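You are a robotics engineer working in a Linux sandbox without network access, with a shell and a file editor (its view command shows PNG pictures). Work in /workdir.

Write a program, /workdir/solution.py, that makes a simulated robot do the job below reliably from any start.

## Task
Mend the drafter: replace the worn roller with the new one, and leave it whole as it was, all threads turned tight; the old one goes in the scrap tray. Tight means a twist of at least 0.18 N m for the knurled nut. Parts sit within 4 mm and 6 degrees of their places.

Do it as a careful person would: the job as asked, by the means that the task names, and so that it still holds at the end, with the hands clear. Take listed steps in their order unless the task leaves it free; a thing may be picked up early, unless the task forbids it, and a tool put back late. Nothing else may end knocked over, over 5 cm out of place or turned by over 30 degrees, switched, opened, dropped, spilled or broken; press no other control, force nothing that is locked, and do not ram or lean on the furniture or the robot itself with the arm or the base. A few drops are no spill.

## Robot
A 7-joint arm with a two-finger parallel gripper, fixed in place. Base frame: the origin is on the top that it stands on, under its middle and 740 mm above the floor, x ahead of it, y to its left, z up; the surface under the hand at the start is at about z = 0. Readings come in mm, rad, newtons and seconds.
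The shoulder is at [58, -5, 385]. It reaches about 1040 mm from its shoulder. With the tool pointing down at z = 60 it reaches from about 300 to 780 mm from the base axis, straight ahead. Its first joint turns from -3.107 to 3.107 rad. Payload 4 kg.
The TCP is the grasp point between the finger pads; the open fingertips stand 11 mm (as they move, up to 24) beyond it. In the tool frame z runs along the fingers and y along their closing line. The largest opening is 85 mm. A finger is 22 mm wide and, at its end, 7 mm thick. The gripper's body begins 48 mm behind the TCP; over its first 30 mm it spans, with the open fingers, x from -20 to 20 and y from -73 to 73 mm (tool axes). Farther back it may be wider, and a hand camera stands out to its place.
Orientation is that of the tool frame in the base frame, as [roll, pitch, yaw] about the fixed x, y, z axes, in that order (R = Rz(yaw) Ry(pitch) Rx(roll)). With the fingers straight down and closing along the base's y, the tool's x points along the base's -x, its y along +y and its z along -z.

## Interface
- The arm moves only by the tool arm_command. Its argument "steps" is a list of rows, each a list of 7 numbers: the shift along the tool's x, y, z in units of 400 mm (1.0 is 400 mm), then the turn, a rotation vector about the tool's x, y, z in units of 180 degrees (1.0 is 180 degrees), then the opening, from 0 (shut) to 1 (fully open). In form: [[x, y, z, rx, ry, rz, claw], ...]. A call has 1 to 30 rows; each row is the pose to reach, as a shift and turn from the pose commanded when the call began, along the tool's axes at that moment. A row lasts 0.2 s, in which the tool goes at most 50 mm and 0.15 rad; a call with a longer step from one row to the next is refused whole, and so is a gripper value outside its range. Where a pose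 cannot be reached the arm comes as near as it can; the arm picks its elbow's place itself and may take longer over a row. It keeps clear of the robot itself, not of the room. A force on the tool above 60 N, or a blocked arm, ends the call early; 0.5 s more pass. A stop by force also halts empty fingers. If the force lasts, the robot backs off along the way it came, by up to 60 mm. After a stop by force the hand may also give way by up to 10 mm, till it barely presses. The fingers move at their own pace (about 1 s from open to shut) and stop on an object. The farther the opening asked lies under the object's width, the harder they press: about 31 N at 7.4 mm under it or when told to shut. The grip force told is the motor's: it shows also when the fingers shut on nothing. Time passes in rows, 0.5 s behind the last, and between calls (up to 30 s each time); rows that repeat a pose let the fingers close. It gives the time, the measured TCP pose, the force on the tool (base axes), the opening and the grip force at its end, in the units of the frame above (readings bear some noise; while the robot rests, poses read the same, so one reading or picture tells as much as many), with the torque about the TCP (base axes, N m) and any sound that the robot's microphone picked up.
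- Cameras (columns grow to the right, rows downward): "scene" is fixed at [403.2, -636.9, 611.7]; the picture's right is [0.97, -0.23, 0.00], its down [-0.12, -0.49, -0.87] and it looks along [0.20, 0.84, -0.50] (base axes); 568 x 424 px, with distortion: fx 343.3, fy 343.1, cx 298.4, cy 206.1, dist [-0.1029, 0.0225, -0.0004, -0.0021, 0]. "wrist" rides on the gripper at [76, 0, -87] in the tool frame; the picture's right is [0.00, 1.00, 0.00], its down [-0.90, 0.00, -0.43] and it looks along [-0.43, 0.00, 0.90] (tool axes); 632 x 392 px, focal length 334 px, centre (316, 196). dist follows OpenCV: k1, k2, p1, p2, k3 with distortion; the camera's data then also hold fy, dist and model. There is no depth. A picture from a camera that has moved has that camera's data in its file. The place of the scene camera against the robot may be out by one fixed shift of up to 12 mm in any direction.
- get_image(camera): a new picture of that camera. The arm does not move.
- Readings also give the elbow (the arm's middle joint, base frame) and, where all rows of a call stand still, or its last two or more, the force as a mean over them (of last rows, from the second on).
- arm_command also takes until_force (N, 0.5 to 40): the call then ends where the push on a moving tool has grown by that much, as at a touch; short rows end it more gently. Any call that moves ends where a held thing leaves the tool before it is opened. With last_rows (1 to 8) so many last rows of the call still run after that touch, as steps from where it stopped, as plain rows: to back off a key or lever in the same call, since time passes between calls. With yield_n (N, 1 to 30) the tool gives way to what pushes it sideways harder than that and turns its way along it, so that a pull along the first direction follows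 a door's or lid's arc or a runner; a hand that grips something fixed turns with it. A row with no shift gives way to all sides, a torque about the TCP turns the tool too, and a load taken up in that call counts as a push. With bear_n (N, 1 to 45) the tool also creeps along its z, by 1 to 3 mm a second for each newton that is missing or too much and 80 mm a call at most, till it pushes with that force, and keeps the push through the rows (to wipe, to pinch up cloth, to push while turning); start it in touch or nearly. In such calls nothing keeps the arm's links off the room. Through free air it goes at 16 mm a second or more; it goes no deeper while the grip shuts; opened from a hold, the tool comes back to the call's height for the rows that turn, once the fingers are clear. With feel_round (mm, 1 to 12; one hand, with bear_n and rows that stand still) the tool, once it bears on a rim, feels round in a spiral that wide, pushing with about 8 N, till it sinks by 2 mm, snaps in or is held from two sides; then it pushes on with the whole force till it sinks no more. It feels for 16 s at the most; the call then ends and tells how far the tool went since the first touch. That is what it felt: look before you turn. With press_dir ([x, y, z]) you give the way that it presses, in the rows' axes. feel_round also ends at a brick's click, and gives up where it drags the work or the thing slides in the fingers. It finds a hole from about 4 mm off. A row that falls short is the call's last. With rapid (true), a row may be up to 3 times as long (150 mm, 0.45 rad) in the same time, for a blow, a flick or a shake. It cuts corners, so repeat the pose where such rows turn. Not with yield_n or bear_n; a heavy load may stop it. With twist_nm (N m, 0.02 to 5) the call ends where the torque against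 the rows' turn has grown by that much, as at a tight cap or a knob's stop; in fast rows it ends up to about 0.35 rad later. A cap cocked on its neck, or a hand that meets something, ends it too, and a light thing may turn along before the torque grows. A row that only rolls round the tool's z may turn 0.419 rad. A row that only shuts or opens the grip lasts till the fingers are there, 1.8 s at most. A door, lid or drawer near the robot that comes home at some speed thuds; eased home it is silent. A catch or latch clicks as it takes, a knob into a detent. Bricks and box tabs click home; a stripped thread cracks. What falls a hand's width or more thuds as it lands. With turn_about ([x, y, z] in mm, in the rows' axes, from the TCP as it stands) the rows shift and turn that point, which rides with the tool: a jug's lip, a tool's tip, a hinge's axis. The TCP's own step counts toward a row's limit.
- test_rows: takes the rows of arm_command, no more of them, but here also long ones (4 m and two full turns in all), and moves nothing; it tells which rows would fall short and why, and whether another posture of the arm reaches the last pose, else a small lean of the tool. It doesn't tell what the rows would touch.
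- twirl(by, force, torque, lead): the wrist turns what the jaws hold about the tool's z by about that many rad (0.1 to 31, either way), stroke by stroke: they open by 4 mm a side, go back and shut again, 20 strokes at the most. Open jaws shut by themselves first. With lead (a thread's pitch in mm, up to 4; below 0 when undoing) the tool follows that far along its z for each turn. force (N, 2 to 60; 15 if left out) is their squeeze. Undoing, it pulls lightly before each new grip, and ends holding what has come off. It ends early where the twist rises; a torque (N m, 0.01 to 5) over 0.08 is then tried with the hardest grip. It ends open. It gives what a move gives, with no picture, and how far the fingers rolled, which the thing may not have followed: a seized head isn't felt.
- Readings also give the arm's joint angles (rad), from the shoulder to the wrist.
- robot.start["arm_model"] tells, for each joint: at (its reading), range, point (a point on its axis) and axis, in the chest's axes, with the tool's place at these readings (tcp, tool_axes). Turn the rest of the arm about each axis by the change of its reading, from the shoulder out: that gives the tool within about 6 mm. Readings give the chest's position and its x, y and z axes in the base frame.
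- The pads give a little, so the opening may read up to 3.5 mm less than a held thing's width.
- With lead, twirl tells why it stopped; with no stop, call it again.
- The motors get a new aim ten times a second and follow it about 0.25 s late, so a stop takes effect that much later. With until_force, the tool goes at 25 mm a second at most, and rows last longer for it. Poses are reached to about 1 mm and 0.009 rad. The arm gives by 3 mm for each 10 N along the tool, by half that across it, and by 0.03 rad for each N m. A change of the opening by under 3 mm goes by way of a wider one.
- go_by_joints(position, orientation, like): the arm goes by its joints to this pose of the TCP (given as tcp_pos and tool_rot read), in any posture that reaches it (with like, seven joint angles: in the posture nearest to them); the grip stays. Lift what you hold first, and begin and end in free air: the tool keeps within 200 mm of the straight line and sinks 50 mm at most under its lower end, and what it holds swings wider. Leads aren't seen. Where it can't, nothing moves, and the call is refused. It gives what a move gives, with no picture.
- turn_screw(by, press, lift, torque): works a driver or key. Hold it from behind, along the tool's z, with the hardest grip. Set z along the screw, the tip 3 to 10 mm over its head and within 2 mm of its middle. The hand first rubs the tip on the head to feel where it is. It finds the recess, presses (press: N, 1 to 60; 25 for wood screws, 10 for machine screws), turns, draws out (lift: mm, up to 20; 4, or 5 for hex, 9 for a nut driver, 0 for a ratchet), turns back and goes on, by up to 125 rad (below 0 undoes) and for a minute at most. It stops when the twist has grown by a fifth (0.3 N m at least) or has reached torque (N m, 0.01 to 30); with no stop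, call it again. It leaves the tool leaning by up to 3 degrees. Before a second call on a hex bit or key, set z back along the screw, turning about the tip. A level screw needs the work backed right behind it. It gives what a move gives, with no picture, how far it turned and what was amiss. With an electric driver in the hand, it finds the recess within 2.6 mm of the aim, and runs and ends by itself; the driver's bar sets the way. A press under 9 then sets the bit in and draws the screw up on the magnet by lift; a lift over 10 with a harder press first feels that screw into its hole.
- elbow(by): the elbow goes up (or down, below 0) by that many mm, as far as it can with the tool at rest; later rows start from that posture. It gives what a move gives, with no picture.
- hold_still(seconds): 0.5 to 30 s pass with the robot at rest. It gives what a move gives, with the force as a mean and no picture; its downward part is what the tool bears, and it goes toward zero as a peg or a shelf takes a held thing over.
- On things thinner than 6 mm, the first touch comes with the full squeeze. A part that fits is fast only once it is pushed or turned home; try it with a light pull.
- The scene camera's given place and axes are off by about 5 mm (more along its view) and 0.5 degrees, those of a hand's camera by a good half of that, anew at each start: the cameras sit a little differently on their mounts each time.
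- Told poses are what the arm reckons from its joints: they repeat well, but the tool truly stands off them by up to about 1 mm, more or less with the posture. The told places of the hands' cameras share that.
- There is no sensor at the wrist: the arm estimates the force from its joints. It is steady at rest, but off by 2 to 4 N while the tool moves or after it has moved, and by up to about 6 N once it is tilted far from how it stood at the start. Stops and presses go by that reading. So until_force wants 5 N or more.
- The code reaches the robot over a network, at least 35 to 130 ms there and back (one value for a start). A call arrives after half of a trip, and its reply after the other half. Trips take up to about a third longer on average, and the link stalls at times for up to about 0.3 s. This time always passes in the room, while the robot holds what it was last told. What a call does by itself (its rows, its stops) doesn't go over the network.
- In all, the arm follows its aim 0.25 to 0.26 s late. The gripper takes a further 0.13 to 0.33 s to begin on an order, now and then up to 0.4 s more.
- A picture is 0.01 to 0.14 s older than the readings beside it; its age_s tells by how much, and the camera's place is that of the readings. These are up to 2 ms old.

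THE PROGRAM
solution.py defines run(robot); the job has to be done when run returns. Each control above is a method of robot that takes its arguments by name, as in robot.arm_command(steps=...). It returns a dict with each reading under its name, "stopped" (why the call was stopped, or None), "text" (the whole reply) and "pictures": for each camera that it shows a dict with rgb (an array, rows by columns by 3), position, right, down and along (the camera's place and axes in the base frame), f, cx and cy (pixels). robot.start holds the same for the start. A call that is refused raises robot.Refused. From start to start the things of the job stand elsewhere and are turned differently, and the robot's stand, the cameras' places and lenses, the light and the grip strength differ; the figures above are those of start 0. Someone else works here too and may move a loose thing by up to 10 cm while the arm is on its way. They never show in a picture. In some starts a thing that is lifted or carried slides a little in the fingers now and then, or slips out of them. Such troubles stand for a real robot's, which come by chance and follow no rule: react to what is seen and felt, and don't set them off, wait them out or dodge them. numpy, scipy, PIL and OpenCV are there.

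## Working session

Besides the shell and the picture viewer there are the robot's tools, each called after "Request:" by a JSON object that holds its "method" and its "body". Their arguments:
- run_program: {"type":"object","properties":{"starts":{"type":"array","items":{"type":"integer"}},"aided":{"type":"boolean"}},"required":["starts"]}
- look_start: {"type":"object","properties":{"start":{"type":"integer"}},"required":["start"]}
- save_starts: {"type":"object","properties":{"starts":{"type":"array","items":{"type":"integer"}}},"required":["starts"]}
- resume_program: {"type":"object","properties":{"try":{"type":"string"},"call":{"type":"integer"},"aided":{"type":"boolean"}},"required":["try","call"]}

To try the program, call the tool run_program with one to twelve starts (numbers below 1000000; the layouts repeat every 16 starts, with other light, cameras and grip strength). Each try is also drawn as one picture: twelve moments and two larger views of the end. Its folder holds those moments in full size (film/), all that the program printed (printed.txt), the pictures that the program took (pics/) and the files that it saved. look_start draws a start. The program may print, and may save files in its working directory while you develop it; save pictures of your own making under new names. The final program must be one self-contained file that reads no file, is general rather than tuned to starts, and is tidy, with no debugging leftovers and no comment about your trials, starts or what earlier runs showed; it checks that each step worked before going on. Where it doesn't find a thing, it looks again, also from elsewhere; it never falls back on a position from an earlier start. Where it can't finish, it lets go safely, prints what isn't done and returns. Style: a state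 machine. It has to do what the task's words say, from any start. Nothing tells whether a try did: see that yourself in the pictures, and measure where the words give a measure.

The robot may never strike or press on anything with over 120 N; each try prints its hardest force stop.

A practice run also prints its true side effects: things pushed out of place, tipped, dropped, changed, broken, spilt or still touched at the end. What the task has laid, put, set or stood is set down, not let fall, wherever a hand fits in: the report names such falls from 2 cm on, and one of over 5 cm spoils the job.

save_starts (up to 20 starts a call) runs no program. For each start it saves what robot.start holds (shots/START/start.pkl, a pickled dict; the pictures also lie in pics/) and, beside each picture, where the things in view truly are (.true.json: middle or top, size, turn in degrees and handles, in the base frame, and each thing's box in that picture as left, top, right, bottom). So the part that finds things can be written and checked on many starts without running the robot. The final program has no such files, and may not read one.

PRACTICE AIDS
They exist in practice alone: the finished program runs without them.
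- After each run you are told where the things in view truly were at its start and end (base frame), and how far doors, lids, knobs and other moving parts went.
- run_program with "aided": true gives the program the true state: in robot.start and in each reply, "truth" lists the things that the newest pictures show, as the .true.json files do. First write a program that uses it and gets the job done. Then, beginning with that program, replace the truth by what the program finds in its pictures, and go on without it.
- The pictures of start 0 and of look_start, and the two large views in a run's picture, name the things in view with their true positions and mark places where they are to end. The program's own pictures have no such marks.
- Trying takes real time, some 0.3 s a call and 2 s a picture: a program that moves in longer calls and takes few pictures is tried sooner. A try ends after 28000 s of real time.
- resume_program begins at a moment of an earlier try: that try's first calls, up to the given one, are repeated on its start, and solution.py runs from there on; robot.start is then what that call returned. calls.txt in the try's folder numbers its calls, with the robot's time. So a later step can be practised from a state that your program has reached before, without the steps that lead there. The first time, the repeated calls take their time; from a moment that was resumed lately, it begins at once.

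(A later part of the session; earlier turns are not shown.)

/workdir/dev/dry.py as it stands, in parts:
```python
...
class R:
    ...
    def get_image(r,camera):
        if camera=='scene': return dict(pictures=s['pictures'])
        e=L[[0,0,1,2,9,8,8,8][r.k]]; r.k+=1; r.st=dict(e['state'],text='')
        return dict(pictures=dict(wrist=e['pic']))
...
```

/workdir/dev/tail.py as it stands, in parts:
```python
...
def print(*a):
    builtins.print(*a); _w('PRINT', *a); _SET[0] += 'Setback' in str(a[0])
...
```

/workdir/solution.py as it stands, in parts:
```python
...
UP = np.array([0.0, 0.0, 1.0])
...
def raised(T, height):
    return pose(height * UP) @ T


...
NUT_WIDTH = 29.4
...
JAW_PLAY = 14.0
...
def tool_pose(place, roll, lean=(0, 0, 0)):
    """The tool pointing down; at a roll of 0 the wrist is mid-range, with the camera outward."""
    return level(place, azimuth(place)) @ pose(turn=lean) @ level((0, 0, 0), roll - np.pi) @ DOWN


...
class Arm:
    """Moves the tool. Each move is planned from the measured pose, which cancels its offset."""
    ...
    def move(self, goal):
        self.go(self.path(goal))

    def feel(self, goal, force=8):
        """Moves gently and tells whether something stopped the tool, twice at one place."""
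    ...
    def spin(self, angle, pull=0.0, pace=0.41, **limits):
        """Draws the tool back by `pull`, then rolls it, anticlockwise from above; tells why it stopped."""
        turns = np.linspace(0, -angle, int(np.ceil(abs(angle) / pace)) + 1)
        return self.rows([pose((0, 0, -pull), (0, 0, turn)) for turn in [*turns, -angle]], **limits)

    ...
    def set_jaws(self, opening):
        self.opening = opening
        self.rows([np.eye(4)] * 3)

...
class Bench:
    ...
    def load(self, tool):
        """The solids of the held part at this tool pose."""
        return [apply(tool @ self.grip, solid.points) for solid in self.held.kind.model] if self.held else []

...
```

```bash
cd /workdir && cp solution.py dev/final_solution.py && md5sum solution.py && tail -2 runs/026_start1012/calls.txt && cat > dev/x_probe.py <<'EOF'


def run(robot):
    arm = Arm(robot)
    def nuts():
        return [x for x in robot.get_image(camera="wrist")["truth"] if x["name"] == "knurled nut"]
    def angle(c):
        x = min(nuts(), key=lambda x: np.linalg.norm(np.array(x["centre"]) - c))
        return {k: v for k, v in x.items() if k in ("centre", "turn", "yaw", "turned", "turn_deg")}
    found = nuts()
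    print(found[0])
    for c in [np.array([466.0, 148.0, 98.0]), np.array([649.0, 193.0, 98.0])]:
        arm.opening = NUT_WIDTH + JAW_PLAY
        for roll in (1.3, 1.0, 0.7):
            tool = tool_pose(c + 19.5 * UP, roll)
            arm.move(raised(tool, 45))
            print("nut before", angle(c))
            arm.feel(tool)
            idle = []
            for _ in range(6):
                arm.spin(-0.01); idle.append(arm.reading["moment"][2])
            arm.set_jaws(0)
            M, W = [], []
            for _ in range(14):
                arm.spin(-0.045); M.append(arm.reading["moment"][2] - np.mean(idle)); W.append(arm.width)
            print(" twist", np.round(M, 2).tolist(), "force", arm.reading["grip_force"])
            print(" width", W)
            arm.set_jaws(NUT_WIDTH + JAW_PLAY)
            arm.move(raised(arm.tool, 45))
        print("nut after", angle(c))
EOF
cat dev/final_solution.py dev/x_probe.py > solution.py && python3 -c "compile(open('/workdir/solution.py').read(),'s','exec')"; python3 -c "
import json;print([x for x in json.load(open('/workdir/shots/5/pics/000_scene.true.json')) if 'nut' in x['name']][:1])" 2>&1 | cut -c1-400
```

```text
c5d20f3f420cf8ad020807bbcc68efe1  solution.py
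518 923.5 s arm_command
519 923.5 s get_image
Traceback (most recent call last):
  File "<string>", line 2, in <module>
    import json;print([x for x in json.load(open('/workdir/shots/5/pics/000_scene.true.json')) if 'nut' in x['name']][:1])
                                                                                                           ~^^^^^^^^
TypeError: string indices must be integers, not 'str'
```

```bash
cd /workdir && python3 -c "
import json;d=json.load(open('/workdir/shots/5/pics/000_scene.true.json'));print(d.keys());print([x for v in d.values() if isinstance(v,list) for x in v if isinstance(x,dict) and 'nut' in x.get('name','')][:1])" 2>&1 | cut -c1-600
```

```text
dict_keys(['time_s', 'things'])
[{'name': 'knurled nut', 'centre': [74.0, 471.0, 98.0], 'size': [30.0, 30.0, 16.0], 'yaw': 60.0, 'tilt': 0, 'foot_top_z': [90.0, 106.0], 'box': [244, 229, 256, 242]}]
```

Request:
{"method": "resume_program", "body": {"try": "026_start1012", "call": 519, "aided": true}}

```text
start 1012: the program ran to its end; ended at 1130 s after 160 calls; force stops 0; side effects: none; picture: runs/027_start1012/film.png
truly, at the start (base frame, mm): drafter stand middle [557.0, 171.0, 49.0], turned 14.0 degrees; roller middle [509.0, 159.0, 62.0], turned 14.0 degrees; roller middle [223.0, 187.0, 20.0], turned -125.0 degrees; roller middle [606.0, 183.0, 62.0], turned 14.0 degrees; weighting arm middle [557.0, 171.0, 80.0], turned 14.0 degrees; knurled nut middle [466.0, 148.0, 98.0], turned 14.0 degrees; knurled nut middle [649.0, 194.0, 98.0], turned 14.0 degrees; worn roller middle [557.0, 171.0, 62.0], turned 14.0 degrees; draft scrap top [814.0, 134.0, 4.0], turned -14.0 degrees
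truly, at the end (base frame, mm): drafter stand middle [557.0, 171.0, 49.0], turned 14.0 degrees; roller middle [509.0, 159.0, 62.0], turned 14.0 degrees; roller middle [558.0, 171.0, 62.0], turned -166.0 degrees; roller middle [606.0, 183.0, 62.0], turned 14.0 degrees; weighting arm middle [558.0, 171.0, 80.0], turned 14.0 degrees; knurled nut middle [466.0, 148.0, 98.0], turned -168.0 degrees; knurled nut middle [649.0, 193.0, 98.0], turned -91.0 degrees; worn roller middle [796.0, 141.0, 18.0], turned -14.0 degrees; draft scrap top [814.0, 134.0, 4.0], turned -14.0 degrees; scrap tray middle [814.0, 134.0, 16.0], turned -14.0 degrees; drafter leaflet middle [548.0, 409.0, 133.0], turned 5.0 degrees; spare roller board middle [297.0, 139.0, 17.0], turned 8.0 degrees
{'name': 'knurled nut', 'centre': [466.0, 148.0, 98.0], 'size': [30.0, 30.0, 16.0], 'yaw': -164.0, 'tilt': 0, 'foot_top_z': [90.0, 106.0]}
nut before {'centre': [466.0, 148.0, 98.0], 'yaw': -164.0}
 twist [0.32, 0.33, 0.41, 0.23, 0.11, -0.01, 0.18, 0.17, 0.02, 0.1, -0.23, 0.15, 0.22, 0.46] force 34.4
 width [29.0, 29.0, 29.7, 29.7, 30.1, 30.1, 30.1, 30.1, 29.7, 29.7, 29.0, 29.0, 29.0, 29.0]
nut before {'centre': [466.0, 148.0, 98.0], 'yaw': -166.0}
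 twist [0.1, 0.05, -0.16, -0.09, 0.08, 0.27, 0.28, 0.32, 0.42, 0.25, 0.32, 0.29, 0.06, 0.22] force 34.8
 width [30.1, 29.7, 29.7, 29.7, 29.0, 28.7, 29.0, 29.7, 29.7, 29.7, 30.1, 30.1, 30.1, 29.7]
nut before {'centre': [466.0, 148.0, 98.0], 'yaw': -167.0}
 twist [0.36, 0.3, 0.08, 0.06, 0.24, 0.16, 0.15, 0.02, 0.09, 0.0, 0.11, 0.43, 0.52, 0.47] force 35.0
 width [29.0, 29.7, 29.7, 30.1, 30.1, 30.1, 30.1, 29.7, 29.7, 29.0, 29.0, 28.7, 29.0, 29.7]
nut after {'centre': [466.0, 148.0, 98.0], 'yaw': -168.0}
nut before {'centre': [649.0, 193.0, 98.0], 'yaw': -87.0}
 twist [0.04, -0.06, -0.11, 0.06, 0.2, 0.22, 0.27, 0.24, 0.27, 0.19, 0.13, 0.14, 0.05, -0.07] force 35.0
 width [29.7, 29.7, 29.0, 29.0, 28.7, 29.0, 29.7, 29.7, 30.1, 30.1, 30.1, 30.1, 29.7, 29.7]
nut before {'centre': [649.0, 193.0, 98.0], 'yaw': -88.0}
 twist [0.41, 0.26, 0.27, 0.19, 0.19, 0.15, 0.16, 0.12, -0.07, 0.19, 0.34, 0.33, 0.44, 0.21] force 34.9
 width [29.7, 29.7, 30.1, 30.1, 30.1, 30.1, 29.7, 29.7, 29.0, 28.7, 29.0, 29.0, 29.7, 29.7]
nut before {'centre': [649.0, 193.0, 98.0], 'yaw': -90.0}
 twist [0.14, 0.06, 0.16, 0.34, 0.52, 0.62, 0.48, 0.42, 0.36, 0.18, 0.2, 0.22, 0.1, 0.11] force 34.5
 width [29.7, 29.7, 29.0, 28.7, 29.0, 29.0, 29.7, 29.7, 30.1, 30.1, 30.1, 30.1, 29.7, 29.7]
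nut after {'centre': [649.0, 193.0, 98.0], 'yaw': -91.0}
```

```bash
cd /workdir && cp dev/final_solution.py solution.py && md5sum solution.py runs/025_start1000/solution.py runs/026_start2143/solution.py && tail -5 solution.py && grep -h "Setback" runs/025_*/printed.txt runs/026_*/printed.txt | cut -c1-110 | sort | uniq -c && for p in "in the way" "slipped\|left the tool" "not where it should" "off its height" "robot's body"; do echo "$p: $(grep -l "$p" runs/025_*/printed.txt runs/026_*/printed.txt | wc -l)"; done; grep -ho "twist of [0-9.]*" runs/025_*/printed.txt runs/026_*/printed.txt | sort | sed -n '1p;$p'
```

```text
c5d20f3f420cf8ad020807bbcc68efe1  solution.py
c5d20f3f420cf8ad020807bbcc68efe1  runs/025_start1000/solution.py
c5d20f3f420cf8ad020807bbcc68efe1  runs/026_start2143/solution.py
        self.inspected = True


def run(robot):
    Job(robot).run()
     12 Setback (fit the new roller): something is in the way of the fingers at the new roller
      3 Setback (fit the weighting arm): the weighting arm is not where it should be
      1 Setback (scrap the worn roller): a move ended early: stopped in row 9: the held thing left the tool; the comma
      1 Setback (scrap the worn roller): the part slipped out of the fingers
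      2 Setback (start the thread of the far nut): the nut sits -3 mm off its height in the fingers
      1 Setback (survey the bench): a move ended early: stopped in row 1: the arm was blocked (arm near the robot's bo
in the way: 8
slipped\|left the tool: 2
not where it should: 3
off its height: 2
robot's body: 1
twist of 0.26
twist of 0.69
```

View /workdir/runs/026_start2126/film.png

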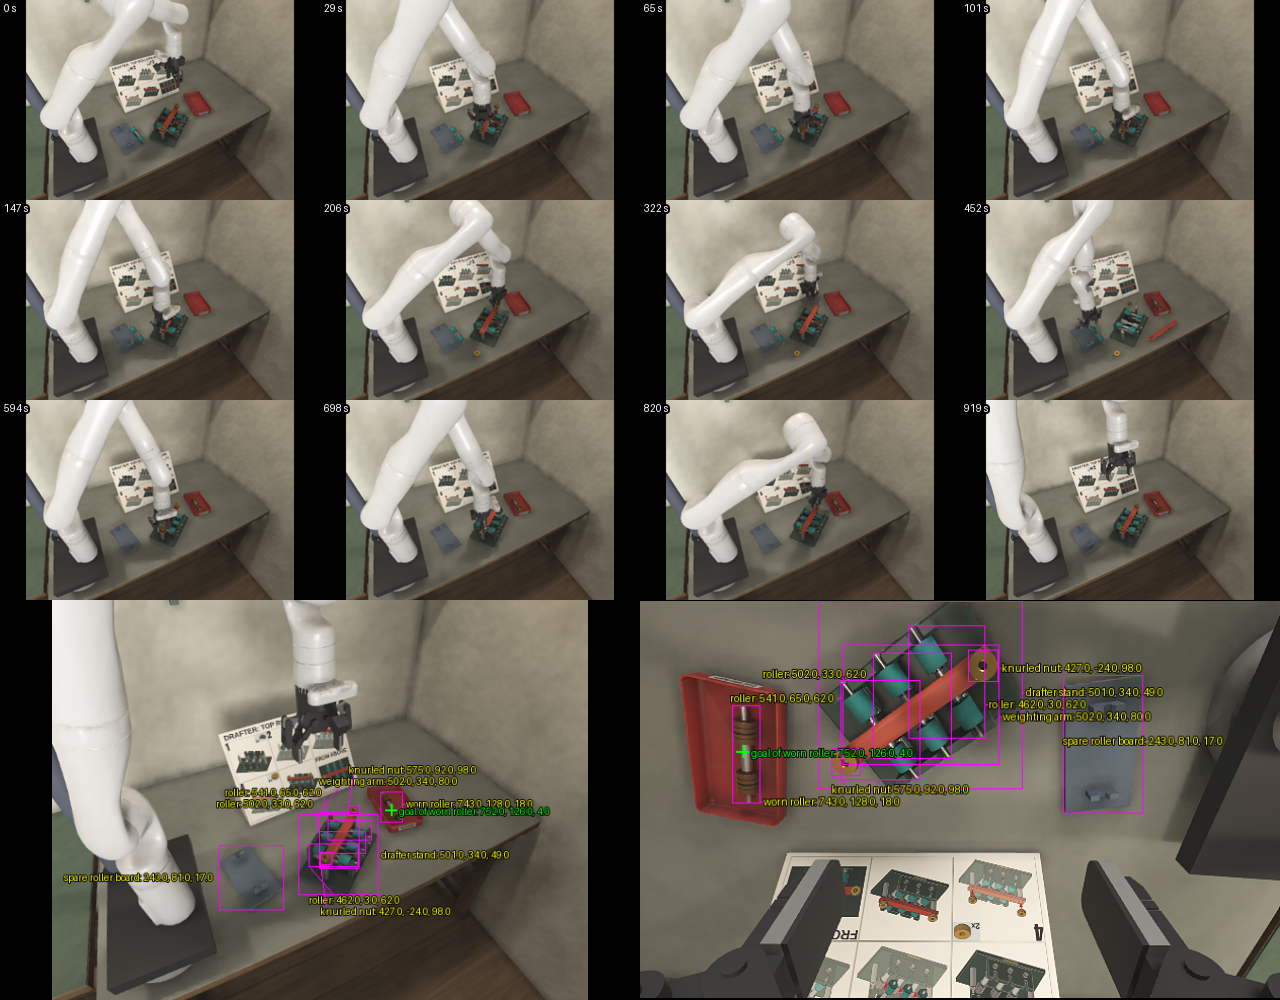

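View /workdir/runs/026_start2056/film.png

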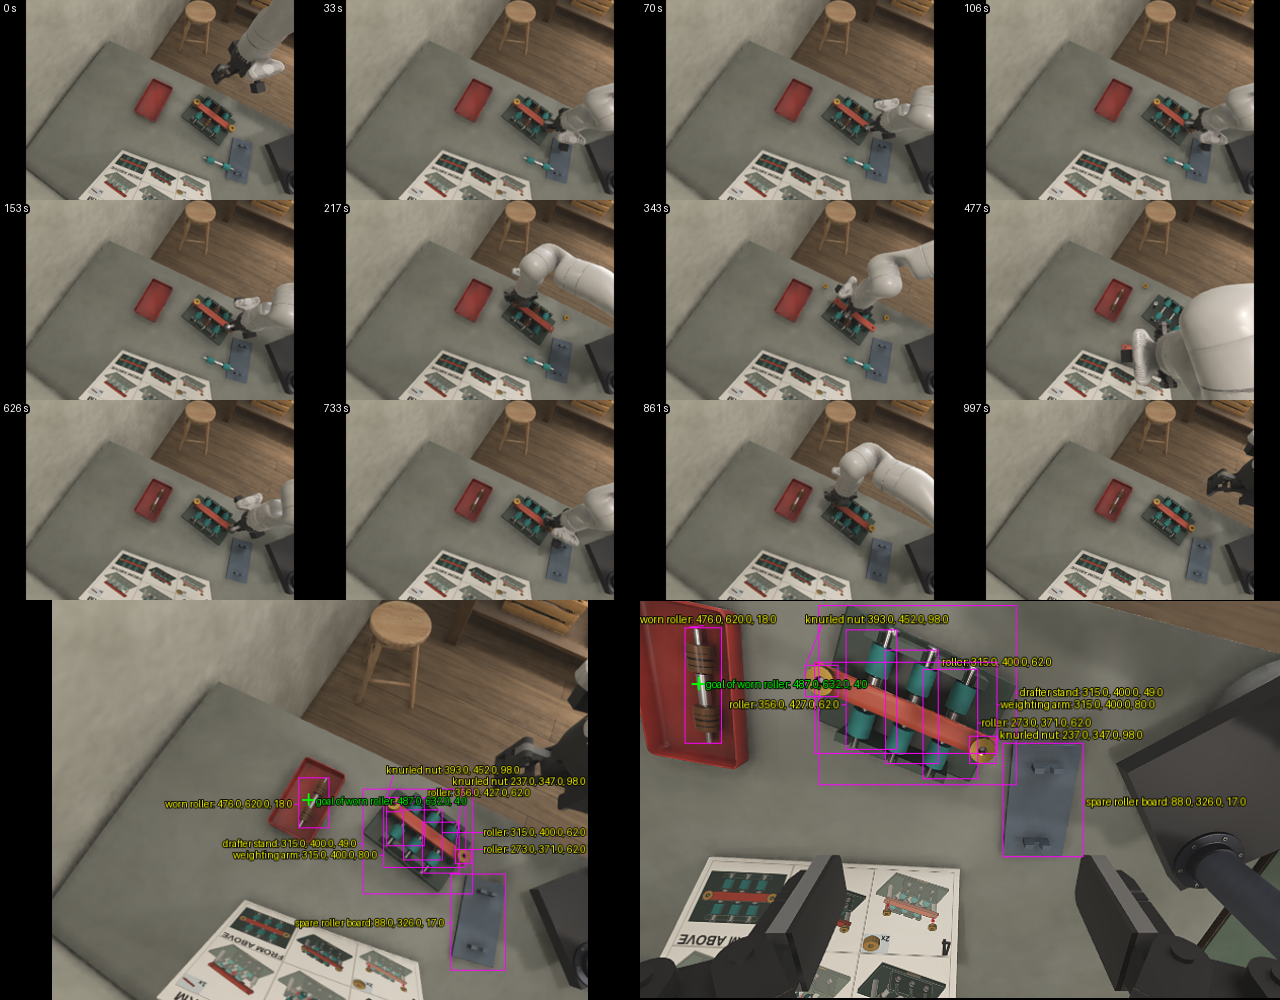

